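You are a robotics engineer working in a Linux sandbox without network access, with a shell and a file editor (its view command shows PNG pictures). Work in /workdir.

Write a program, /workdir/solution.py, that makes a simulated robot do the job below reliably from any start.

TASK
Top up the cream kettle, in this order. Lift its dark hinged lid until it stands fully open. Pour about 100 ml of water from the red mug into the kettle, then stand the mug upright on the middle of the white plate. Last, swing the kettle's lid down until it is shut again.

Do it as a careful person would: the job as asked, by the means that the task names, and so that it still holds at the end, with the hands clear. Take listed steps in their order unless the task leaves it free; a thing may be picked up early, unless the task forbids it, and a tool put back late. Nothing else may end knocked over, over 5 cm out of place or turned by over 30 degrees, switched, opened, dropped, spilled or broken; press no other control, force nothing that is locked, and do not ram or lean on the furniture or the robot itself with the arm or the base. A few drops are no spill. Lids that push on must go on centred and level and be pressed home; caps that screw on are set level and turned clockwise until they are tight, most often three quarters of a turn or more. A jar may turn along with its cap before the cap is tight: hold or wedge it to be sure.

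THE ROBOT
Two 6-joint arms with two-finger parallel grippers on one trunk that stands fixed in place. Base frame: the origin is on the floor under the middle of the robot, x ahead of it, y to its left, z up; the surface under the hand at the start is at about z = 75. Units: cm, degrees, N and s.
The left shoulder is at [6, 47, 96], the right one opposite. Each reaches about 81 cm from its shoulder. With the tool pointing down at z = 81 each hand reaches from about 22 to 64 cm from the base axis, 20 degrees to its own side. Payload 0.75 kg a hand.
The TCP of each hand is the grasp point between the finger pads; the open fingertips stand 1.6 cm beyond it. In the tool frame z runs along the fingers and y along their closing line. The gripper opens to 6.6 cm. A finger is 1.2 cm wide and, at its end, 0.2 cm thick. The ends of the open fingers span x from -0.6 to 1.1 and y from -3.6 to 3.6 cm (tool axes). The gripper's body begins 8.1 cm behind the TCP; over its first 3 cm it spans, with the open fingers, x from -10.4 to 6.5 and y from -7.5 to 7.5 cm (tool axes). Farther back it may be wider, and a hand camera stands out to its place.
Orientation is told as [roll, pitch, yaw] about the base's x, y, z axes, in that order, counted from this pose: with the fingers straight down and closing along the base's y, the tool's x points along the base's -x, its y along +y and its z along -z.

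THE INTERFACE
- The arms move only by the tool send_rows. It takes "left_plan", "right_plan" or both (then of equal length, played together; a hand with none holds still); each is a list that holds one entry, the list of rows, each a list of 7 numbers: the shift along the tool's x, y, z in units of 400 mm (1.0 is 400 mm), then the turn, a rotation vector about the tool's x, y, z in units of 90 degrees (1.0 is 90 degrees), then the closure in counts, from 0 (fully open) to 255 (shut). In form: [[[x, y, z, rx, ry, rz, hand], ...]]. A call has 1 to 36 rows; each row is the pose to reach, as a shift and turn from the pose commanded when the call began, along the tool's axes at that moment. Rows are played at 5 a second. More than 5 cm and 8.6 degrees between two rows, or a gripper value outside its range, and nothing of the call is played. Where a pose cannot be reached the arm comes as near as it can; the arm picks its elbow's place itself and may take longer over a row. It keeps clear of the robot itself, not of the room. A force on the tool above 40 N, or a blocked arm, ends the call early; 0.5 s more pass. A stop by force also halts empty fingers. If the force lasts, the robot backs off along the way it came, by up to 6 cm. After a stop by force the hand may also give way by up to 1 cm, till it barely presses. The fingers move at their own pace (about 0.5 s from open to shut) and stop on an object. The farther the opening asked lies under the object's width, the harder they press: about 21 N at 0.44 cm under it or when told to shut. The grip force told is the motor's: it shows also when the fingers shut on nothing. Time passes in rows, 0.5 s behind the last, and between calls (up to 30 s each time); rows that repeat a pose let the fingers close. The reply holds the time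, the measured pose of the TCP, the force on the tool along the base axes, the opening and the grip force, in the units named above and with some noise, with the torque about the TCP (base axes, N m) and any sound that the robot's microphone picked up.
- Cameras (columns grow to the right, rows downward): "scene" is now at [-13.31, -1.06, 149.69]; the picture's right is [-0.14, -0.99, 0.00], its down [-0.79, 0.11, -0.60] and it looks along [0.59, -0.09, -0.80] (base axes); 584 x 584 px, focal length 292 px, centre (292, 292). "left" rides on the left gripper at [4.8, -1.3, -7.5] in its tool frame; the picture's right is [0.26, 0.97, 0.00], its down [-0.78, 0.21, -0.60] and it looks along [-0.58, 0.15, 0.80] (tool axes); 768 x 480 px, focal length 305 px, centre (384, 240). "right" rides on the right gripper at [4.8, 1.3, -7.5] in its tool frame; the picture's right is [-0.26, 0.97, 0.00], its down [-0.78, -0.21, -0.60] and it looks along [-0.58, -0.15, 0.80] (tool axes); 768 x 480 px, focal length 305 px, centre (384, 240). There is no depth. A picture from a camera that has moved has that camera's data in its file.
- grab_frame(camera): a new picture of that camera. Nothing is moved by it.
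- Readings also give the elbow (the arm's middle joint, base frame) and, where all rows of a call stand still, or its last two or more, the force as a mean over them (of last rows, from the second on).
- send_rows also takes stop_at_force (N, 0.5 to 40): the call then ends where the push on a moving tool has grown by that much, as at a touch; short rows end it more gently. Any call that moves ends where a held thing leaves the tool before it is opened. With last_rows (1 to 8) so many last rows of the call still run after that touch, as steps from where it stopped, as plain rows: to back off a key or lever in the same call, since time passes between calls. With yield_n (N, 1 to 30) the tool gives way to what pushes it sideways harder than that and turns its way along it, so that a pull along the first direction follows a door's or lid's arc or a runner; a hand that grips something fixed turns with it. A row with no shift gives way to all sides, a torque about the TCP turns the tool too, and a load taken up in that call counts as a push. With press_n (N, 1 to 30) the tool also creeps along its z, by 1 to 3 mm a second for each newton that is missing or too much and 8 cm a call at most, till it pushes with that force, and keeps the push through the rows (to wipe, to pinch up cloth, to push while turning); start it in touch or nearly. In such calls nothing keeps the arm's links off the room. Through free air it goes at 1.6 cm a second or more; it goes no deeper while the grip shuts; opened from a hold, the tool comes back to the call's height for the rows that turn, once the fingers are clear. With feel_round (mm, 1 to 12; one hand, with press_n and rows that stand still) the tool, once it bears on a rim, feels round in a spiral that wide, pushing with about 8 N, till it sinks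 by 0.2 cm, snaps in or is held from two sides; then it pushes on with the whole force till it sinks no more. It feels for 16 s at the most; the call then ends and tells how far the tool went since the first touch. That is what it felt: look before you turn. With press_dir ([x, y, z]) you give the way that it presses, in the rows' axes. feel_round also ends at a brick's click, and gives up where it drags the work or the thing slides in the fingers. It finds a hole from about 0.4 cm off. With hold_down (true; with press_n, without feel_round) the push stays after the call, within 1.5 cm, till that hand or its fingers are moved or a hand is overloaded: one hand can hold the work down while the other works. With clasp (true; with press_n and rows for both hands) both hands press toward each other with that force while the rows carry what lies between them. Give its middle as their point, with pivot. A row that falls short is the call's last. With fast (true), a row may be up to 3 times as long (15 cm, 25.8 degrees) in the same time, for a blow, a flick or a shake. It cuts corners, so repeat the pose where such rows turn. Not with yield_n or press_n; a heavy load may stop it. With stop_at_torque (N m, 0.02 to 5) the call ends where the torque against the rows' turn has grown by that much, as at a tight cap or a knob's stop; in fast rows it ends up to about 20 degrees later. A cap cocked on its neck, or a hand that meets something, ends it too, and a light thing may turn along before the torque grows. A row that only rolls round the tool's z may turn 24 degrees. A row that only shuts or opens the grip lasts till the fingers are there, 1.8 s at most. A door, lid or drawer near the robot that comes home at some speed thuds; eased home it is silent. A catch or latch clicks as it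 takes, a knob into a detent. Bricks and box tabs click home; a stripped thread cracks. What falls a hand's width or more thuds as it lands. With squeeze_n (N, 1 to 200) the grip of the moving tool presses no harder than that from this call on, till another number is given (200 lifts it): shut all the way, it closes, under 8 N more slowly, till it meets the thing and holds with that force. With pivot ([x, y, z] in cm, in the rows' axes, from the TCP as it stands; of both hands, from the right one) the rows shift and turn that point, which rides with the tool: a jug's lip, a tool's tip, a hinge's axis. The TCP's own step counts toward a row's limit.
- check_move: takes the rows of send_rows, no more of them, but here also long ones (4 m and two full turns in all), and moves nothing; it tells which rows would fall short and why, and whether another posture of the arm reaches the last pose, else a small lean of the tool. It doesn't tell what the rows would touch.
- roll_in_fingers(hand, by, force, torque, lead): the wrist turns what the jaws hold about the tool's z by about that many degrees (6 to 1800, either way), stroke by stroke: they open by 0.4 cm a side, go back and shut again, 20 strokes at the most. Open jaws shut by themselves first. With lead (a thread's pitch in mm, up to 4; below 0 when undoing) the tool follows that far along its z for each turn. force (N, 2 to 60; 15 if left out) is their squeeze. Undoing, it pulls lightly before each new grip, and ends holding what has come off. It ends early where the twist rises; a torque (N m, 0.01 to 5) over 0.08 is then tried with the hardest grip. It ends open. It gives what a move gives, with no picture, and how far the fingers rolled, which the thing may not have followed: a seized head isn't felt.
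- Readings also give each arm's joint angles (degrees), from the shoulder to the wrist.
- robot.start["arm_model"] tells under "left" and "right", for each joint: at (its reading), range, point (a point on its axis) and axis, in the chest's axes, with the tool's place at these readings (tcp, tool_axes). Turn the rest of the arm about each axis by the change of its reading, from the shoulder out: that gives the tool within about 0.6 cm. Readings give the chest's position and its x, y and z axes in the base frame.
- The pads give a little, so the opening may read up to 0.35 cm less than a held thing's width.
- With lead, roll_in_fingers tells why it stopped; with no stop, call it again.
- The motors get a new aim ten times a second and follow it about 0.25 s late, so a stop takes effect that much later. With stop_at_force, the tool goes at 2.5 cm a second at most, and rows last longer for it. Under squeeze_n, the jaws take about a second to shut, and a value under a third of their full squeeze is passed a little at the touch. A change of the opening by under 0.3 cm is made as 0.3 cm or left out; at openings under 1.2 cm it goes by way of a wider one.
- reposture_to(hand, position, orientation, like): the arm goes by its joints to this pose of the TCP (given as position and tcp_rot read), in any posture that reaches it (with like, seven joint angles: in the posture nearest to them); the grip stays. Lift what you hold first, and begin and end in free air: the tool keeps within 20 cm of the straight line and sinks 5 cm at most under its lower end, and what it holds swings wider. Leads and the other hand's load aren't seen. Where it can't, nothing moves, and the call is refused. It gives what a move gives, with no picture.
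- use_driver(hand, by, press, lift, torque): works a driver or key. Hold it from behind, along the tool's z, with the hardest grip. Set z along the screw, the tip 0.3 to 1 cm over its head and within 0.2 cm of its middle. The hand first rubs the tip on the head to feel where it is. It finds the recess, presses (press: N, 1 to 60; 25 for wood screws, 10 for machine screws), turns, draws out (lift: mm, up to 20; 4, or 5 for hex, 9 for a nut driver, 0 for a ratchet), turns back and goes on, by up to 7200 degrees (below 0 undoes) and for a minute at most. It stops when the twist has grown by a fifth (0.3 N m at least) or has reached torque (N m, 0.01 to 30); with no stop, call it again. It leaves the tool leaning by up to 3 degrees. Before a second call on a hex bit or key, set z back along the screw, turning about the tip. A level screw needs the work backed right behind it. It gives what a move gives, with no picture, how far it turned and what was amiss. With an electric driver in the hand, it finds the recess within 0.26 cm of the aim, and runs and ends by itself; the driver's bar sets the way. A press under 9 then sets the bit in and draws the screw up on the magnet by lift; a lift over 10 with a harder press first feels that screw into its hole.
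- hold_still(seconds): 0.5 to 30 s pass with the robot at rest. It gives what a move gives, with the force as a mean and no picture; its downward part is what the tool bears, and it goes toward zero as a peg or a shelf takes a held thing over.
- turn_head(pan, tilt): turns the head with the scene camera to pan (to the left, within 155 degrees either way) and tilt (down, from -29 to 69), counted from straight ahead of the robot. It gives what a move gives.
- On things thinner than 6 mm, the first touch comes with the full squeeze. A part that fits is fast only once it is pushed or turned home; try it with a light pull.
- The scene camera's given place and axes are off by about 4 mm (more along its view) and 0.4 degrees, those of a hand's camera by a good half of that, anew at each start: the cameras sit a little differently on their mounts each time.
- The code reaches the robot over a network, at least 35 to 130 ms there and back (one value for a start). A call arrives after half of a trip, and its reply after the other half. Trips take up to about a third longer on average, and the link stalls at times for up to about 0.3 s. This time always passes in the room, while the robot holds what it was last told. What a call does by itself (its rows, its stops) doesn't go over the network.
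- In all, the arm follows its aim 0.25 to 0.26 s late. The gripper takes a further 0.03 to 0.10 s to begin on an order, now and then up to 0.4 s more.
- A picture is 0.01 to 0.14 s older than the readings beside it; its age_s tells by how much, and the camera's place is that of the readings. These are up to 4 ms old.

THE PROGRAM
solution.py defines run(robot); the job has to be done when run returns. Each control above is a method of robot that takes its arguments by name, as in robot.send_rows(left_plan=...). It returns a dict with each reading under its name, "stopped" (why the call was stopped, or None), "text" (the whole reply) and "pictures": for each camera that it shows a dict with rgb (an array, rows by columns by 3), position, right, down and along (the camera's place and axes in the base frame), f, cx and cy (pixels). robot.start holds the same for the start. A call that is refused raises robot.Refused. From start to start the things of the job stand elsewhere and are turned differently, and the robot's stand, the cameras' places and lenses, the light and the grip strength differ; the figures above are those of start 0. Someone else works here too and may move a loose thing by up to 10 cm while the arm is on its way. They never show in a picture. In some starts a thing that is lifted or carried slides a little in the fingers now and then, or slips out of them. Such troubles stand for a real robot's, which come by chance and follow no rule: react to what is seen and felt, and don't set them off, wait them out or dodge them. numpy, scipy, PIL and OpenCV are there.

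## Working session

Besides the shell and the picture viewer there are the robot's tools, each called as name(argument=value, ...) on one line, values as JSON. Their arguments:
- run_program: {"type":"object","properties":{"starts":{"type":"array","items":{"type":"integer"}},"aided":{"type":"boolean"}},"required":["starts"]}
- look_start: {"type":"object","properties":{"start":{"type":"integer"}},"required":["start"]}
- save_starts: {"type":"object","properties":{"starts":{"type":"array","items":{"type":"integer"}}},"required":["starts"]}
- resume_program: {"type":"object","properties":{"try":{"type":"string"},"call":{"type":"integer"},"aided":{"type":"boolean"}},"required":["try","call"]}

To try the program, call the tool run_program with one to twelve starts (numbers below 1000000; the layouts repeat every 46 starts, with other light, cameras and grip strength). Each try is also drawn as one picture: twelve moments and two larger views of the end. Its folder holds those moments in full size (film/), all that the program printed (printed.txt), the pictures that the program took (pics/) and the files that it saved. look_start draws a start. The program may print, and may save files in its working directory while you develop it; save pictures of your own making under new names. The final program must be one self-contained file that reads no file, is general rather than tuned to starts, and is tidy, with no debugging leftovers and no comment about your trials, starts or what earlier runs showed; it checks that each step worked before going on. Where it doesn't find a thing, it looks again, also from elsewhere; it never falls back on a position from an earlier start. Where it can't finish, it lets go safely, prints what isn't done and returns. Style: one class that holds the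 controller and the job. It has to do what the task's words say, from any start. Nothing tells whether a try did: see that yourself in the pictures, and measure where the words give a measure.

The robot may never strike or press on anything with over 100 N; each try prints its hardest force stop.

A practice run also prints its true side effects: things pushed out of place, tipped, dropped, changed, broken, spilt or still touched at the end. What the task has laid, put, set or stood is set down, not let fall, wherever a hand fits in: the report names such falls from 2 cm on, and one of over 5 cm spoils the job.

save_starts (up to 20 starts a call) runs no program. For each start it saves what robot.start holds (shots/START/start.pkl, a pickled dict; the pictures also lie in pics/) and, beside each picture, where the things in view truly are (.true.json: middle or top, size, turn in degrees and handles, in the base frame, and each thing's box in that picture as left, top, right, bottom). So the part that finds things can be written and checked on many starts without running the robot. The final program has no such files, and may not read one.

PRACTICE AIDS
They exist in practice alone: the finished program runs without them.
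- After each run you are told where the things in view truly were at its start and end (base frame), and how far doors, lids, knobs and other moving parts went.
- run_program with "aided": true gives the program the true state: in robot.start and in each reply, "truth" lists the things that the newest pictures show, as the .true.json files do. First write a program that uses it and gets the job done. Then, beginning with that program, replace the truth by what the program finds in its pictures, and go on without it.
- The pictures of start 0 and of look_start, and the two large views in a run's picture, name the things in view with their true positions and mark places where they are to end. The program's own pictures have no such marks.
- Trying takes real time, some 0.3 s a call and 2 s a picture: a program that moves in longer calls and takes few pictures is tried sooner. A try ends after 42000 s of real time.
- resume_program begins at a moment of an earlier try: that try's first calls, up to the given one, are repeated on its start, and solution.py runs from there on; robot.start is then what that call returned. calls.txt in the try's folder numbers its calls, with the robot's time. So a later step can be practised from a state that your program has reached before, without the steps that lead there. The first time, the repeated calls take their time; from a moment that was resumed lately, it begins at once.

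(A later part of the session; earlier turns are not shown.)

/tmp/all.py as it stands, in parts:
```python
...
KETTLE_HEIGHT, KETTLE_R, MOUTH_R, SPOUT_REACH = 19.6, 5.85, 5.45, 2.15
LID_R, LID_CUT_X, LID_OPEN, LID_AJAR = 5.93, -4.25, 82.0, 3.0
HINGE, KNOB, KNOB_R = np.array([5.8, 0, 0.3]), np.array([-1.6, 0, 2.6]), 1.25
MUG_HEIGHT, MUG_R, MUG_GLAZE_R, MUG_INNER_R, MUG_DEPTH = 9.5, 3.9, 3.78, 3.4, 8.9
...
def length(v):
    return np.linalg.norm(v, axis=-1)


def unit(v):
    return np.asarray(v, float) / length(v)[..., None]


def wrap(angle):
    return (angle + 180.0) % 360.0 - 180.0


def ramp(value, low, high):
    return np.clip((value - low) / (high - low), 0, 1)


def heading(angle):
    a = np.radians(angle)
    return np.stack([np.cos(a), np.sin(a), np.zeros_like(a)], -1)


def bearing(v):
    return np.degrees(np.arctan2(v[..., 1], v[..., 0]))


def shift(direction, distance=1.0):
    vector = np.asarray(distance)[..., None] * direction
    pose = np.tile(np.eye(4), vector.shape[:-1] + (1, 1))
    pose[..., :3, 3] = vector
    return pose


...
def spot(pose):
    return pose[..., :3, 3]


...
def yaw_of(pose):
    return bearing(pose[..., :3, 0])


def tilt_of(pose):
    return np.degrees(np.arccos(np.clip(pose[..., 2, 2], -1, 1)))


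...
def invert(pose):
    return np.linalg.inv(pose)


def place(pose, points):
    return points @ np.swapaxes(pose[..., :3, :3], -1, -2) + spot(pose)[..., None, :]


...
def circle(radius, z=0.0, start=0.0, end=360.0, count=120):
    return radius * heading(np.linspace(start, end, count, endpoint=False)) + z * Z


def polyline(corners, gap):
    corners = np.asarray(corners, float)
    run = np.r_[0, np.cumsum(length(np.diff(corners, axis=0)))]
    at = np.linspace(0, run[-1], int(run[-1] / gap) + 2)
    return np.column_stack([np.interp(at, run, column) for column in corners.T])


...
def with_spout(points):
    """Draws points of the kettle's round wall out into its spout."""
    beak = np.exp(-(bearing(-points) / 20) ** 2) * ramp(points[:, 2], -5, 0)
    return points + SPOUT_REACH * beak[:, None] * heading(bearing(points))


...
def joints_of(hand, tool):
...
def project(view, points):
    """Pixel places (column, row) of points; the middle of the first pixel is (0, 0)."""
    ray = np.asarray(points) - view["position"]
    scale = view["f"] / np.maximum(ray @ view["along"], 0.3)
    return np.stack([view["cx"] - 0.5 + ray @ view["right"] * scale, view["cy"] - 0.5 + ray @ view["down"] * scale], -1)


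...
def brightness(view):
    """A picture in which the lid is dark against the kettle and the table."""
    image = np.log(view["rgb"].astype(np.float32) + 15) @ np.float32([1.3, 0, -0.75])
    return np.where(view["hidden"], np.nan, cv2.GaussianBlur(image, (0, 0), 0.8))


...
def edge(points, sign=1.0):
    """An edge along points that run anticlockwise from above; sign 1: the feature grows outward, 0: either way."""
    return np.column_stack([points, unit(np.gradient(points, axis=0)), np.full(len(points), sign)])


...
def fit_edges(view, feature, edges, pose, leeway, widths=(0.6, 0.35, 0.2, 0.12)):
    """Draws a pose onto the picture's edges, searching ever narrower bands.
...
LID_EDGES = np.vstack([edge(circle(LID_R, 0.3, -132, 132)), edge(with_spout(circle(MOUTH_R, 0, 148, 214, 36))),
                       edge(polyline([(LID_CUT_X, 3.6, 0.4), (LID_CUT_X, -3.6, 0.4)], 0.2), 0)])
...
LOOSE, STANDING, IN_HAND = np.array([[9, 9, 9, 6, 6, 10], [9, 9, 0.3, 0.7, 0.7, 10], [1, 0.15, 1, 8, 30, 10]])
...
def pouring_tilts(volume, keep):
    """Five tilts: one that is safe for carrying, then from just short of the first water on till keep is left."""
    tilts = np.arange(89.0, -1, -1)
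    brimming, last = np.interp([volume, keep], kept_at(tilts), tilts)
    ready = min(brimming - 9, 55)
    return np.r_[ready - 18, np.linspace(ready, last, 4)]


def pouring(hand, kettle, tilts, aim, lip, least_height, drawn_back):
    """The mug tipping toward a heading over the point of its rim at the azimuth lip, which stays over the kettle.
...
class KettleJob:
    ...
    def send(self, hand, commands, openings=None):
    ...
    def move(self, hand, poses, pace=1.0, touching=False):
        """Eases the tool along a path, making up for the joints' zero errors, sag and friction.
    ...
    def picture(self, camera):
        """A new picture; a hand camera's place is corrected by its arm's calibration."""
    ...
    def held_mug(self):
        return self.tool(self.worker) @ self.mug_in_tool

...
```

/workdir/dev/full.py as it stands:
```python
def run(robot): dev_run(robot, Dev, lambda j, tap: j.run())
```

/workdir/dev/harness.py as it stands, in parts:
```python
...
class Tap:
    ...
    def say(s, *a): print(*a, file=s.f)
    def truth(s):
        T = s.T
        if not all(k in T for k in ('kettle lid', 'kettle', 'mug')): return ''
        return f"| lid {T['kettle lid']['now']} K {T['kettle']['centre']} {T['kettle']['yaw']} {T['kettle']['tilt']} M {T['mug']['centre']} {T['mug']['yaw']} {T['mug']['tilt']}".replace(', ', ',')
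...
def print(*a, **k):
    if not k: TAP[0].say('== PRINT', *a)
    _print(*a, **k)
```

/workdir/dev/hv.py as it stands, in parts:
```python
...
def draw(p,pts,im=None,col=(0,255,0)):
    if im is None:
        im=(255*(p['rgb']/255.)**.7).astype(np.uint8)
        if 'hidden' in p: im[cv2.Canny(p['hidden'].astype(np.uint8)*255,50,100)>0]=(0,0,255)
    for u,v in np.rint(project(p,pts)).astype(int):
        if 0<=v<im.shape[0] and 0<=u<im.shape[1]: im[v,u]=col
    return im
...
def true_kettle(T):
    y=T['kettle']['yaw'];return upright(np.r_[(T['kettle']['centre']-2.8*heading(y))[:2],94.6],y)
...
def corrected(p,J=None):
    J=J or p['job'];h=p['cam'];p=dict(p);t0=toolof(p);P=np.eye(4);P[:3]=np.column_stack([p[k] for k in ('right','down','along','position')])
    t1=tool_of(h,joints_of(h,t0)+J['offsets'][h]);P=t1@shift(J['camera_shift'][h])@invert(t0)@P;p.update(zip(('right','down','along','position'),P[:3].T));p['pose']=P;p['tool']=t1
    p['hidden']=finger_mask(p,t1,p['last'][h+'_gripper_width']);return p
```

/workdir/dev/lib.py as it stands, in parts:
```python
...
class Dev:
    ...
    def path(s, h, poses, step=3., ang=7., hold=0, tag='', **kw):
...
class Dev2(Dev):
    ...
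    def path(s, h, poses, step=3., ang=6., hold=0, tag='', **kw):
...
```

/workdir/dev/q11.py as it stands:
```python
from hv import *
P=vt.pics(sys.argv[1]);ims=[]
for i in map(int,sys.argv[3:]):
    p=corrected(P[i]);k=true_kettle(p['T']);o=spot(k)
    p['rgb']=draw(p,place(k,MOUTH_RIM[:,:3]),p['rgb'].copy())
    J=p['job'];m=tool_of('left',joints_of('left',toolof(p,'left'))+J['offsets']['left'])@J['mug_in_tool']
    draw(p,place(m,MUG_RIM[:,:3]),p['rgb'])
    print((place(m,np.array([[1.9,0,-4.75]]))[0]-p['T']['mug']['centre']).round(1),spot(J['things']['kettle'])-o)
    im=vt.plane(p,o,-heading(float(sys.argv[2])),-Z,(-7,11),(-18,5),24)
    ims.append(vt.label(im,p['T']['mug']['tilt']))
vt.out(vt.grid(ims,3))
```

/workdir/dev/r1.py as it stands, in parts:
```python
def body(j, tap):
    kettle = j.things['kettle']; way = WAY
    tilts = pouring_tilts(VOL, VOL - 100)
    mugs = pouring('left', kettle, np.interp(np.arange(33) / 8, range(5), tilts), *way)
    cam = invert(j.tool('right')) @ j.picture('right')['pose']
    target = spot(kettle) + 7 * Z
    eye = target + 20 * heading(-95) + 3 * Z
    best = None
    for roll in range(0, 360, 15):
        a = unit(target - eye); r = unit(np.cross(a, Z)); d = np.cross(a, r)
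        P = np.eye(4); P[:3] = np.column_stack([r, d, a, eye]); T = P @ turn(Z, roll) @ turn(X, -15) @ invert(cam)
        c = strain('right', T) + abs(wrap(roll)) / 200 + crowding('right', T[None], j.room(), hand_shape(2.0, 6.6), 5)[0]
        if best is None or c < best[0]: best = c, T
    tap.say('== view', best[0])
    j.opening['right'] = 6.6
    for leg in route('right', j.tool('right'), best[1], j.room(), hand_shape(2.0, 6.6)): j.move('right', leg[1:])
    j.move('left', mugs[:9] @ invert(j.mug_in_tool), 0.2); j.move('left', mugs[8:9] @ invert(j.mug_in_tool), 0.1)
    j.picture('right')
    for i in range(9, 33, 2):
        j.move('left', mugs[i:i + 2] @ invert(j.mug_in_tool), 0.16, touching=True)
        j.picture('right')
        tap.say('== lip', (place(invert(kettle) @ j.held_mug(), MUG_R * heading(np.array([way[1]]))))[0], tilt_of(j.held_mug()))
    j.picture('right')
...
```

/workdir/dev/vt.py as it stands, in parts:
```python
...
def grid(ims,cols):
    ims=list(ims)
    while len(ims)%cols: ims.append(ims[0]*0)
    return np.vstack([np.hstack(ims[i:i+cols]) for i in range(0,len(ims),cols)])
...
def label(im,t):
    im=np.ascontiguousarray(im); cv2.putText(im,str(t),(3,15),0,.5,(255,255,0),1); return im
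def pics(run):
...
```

View /workdir/v/a.png

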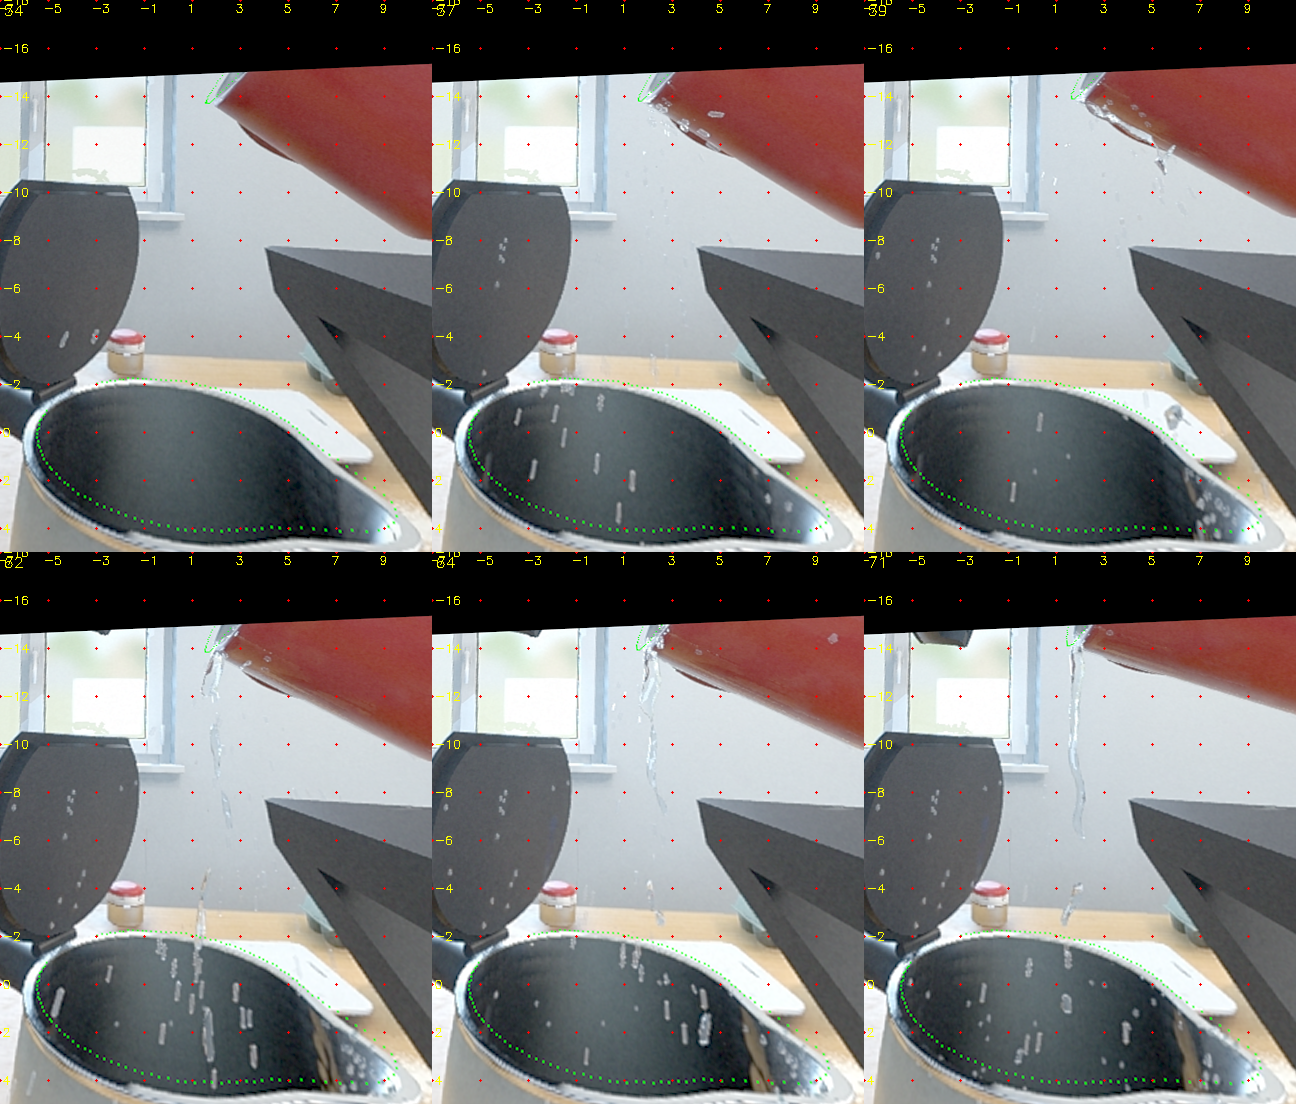

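```bash
cd /workdir/dev
cat > r2.py <<'E'

def body(j, tap):
    kettle = j.things['kettle']; way = WAY; hand = 'left'
    tilts = pouring_tilts(VOL, VOL - 100)
    mugs = shift(heading(yaw_of(kettle) + way[0]), D) @ pouring('left', kettle, np.interp(np.arange(33) / 8, range(5), tilts), *way)
    for stage, pace in ((mugs[:9], 0.2), (mugs[9:], PACE)):
        j.move(hand, stage @ invert(j.mug_in_tool), pace)
        j.move(hand, stage[-1:] @ invert(j.mug_in_tool), 0.1)
        tap.say('== lip', (place(invert(kettle) @ j.held_mug(), MUG_R * heading(np.array([way[1]]))))[0], tilt_of(j.held_mug()))
    j.readings = tap.hold_still(seconds=3)
    j.move(hand, mugs[::-1] @ invert(j.mug_in_tool), 0.35)
    j.readings = tap.hold_still(seconds=3)
WAY=[40,75,15.5,6];VOL=140;D=3.2;PACE=0.16
E
python3 res.py 022_start3 155 r2.py
```

```text
(no output)
```

resume_program(try="022_start3", call=155, aided=true)

```text
start 3: the program ran to its end; ended at 531 s after 9 calls; force stops 0; side effects: spilled 7 ml or g; mug is still touched; something was spilt; picture: runs/024_start3/film.png
truly, at the start (base frame, cm): kettle lid middle [52.4, 11.2, 94.9], turned to -0.0 degrees (shut 0.0, open 82.0); mug middle [32.0, -16.0, 79.7], turned 93.0 degrees; kettle middle [50.1, 12.8, 84.8], turned 146.0 degrees; side plate middle [30.0, -34.0, 76.1], turned 94.0 degrees; teaspoon middle [35.0, 60.0, 75.7], turned -90.0 degrees
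truly, at the end (base frame, cm): kettle lid middle [48.1, 14.6, 100.6], turned to 82.0 degrees (shut 0.0, open 82.0); mug middle [51.9, 16.1, 107.5], turned 104.0 degrees; kettle middle [50.3, 13.8, 84.8], turned 158.0 degrees; side plate middle [30.0, -34.0, 76.1], turned 94.0 degrees; lid middle [57.0, 32.0, 85.3], turned -80.0 degrees; salt drum lid middle [81.4, 20.5, 92.8], turned -65.0 degrees; kettle switch middle [51.7, 23.6, 77.2], turned to 0.0 degrees (shut 0.0, open 14.0); choc spread jar middle [57.0, 32.0, 80.5], turned -80.0 degrees; mug middle [73.9, 6.3, 79.8], turned -20.0 degrees
truly, parts that move: kettle lid turns from 0 (shut) to 82 (open) degrees: -0 at the start, -0 to 82 on the way, 82 at the end; kettle switch turns from 0 (shut) to 14 (open) degrees: 0 at the start, 0 to 0 on the way, 0 at the end
```

```bash
cd /workdir; cut -c1-220 runs/024_start3/dev.txt
```

```text
1 body>move l t 497.4 [ 57.4  11.2 112.8] e [ 0.6 -0.1 -1.6] F [ 8 -5  2] w 0.48 | lid 82.0 K [50.4,13.7,84.8] 158.0 0 M [57.1,12.0,107.5] 101.0 47 
2 body>move l t 500.8 [ 57.4  10.9 113.2] e [ 0.6 -0.4 -1.3] F [ 14 -13  -3] w 0.48 | lid 82.0 K [50.4,13.7,84.8] 158.0 0 M [57.2,11.8,107.8] 99.0 48 
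== lip [ 0.4   1.29 13.69] 46.303389557189334
3 body>move l t 506.8 [ 56.   11.2 114.6] e [ 2.1 -0.1 -2.2] F [ 18 -16   1] w 0.48 | lid 82.0 K [50.4,13.7,84.8] 158.0 0 M [56.9,12.0,109.4] 98.0 60 
4 body>move l t 512.9 [ 54.2  11.4 115.7] e [ 0.3  0.1 -1.1] F [ 14 -12  -4] w 0.48 | lid 81.9 K [50.4,13.7,84.8] 158.0 0 M [56.4,11.9,111.3] 93.0 76 
5 body>move l t 515.1 [ 54.2  11.5 115.9] e [ 0.3  0.3 -1. ] F [  1  -2 -10] w 0.48 | lid 81.9 K [50.4,13.7,84.8] 158.0 0 M [56.5,12.1,111.5] 93.0 76 
== lip [ 0.78  1.12 14.49] 75.67927723634993
6 body l t 518.7 [ 54.2  11.5 115.9] e [ 0.3  0.2 -1. ] F [  1  -2 -11] w 0.48 | lid 81.9 K [50.4,13.7,84.8] 158.0 0 M [56.5,12.1,111.5] 93.0 76 
7 body>move l t 523.1 [ 56.6  11.6 115. ] e [ 3.5 -3.3  2.5] F [-15  13 -11] w 0.48 | lid 81.9 K [50.4,13.7,84.8] 158.0 0 M [57.0,12.4,109.6] 99.0 54 
8 body>move l t 527.6 [ 53.6  15.2 112.6] e [0.4 0.3 0.1] F [10 -8 -4] w 0.48 | lid 82.0 K [50.3,13.8,84.8] 158.0 1 M [51.9,16.1,107.5] 104.0 30 
9 body l t 531.2 [ 53.6  15.2 112.6] e [0.4 0.3 0.1] F [10 -8 -4] w 0.48 | lid 82.0 K [50.3,13.8,84.8] 158.0 1 M [51.9,16.1,107.5] 104.0 30 
cpu 1.32287398
```

```bash
cd /workdir/dev; sed -i 's/way\[0\]), D) @/way[0]), D * ramp(np.arange(33), 6, 12)) @/' r2.py; python3 res.py 022_start3 155 r2.py
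```

```text
(no output)
```

resume_program(try="022_start3", call=155, aided=true)

```text
start 3: the program ran to its end; ended at 531 s after 9 calls; force stops 0; side effects: mug is still touched; picture: runs/025_start3/film.png
truly, at the start (base frame, cm): kettle lid middle [52.4, 11.2, 94.9], turned to -0.0 degrees (shut 0.0, open 82.0); mug middle [32.0, -16.0, 79.7], turned 93.0 degrees; kettle middle [50.1, 12.8, 84.8], turned 146.0 degrees; side plate middle [30.0, -34.0, 76.1], turned 94.0 degrees; teaspoon middle [35.0, 60.0, 75.7], turned -90.0 degrees
truly, at the end (base frame, cm): kettle lid middle [48.3, 13.9, 100.6], turned to 81.9 degrees (shut 0.0, open 82.0); mug middle [54.9, 16.1, 106.9], turned 104.0 degrees; kettle middle [50.1, 12.7, 84.8], turned 145.0 degrees; side plate middle [30.0, -34.0, 76.1], turned 94.0 degrees; lid middle [57.0, 32.0, 85.3], turned -80.0 degrees; salt drum lid middle [81.4, 20.5, 92.8], turned -65.0 degrees; choc spread jar middle [57.0, 32.0, 80.5], turned -80.0 degrees; mug middle [73.9, 6.3, 79.8], turned -20.0 degrees; salt drum middle [81.4, 20.5, 84.0], turned -65.0 degrees
truly, parts that move: kettle lid turns from 0 (shut) to 82 (open) degrees: -0 at the start, -0 to 82 on the way, 81.9 at the end
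```

```bash
cd /workdir/dev; python3 - <<'E'
s=open('r1.py').read()
a=s.index("    j.move('left', mugs[:9]")
s=s[:a]+'''    def at(t):
        t = np.r_[tilts[0], t]
        return (shift(heading(yaw_of(kettle) + way[0]), 3.2 * ramp(t, 43, 50)) @ pouring('left', kettle, t, *way))[1:] @ invert(j.mug_in_tool)
    j.move('left', at(np.linspace(tilts[0], 51, 12)), 0.2); j.move('left', at([51.]), 0.1)
    j.picture('right')
    lag = j.commanded['left'] - joints_of('left', at([51.])[0])
    for a, b, rate in ((51, 56, 2), (56, 60, 2), (60, 65, 2), (65, 71, 3.5), (71, 79, 6)):
        t = np.linspace(a, b, int((b - a) / rate * 5) + 1)[1:]
        j.send('left', list(joints_of('left', at(t)) + lag))
        j.picture('right')
        tap.say('== lip', (place(invert(kettle) @ j.held_mug(), MUG_R * heading(np.array([way[1]]))))[0], tilt_of(j.held_mug()))
WAY=[40,75,15.5,6];VOL=140
'''
open('r3.py','w').write(s)
E
python3 res.py 022_start3 155 r3.py
```

```text
(no output)
```

resume_program(try="022_start3", call=155, aided=true)

```text
start 3: the program ran to its end; ended at 523 s after 15 calls; force stops 0; side effects: mug tipped; mug is still touched; picture: runs/026_start3/film.png
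truly, at the start (base frame, cm): kettle lid middle [52.4, 11.2, 94.9], turned to -0.0 degrees (shut 0.0, open 82.0); mug middle [32.0, -16.0, 79.7], turned 93.0 degrees; kettle middle [50.1, 12.8, 84.8], turned 146.0 degrees; side plate middle [30.0, -34.0, 76.1], turned 94.0 degrees; teaspoon middle [35.0, 60.0, 75.7], turned -90.0 degrees
truly, at the end (base frame, cm): kettle lid middle [48.3, 13.9, 100.6], turned to 81.9 degrees (shut 0.0, open 82.0); mug middle [56.4, 11.9, 111.4], turned 92.0 degrees; kettle middle [50.1, 12.7, 84.8], turned 145.0 degrees; side plate middle [30.0, -34.0, 76.1], turned 94.0 degrees; mug middle [73.9, 6.3, 79.8], turned -20.0 degrees; lid middle [57.0, 32.0, 85.3], turned -80.0 degrees; salt drum lid middle [81.4, 20.5, 92.8], turned -65.0 degrees; choc spread jar middle [57.0, 32.0, 80.5], turned -80.0 degrees; steel mixing bowl middle [77.6, -18.5, 80.2], turned -90.0 degrees; checked tea towel middle [67.9, -25.7, 75.2], its own corners [[62.0, -44.5, 75.1], [61.9, -44.4, 75.3], [87.4, -28.5, 75.3], [87.5, -28.6, 75.1]], 51% lying open; salt drum middle [81.4, 20.5, 84.0], turned -65.0 degrees; chocolate-smeared mug middle [89.5, 0.8, 79.8], turned -39.0 degrees
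truly, parts that move: kettle lid turns from 0 (shut) to 82 (open) degrees: -0 at the start, -0 to 82 on the way, 81.9 at the end
```

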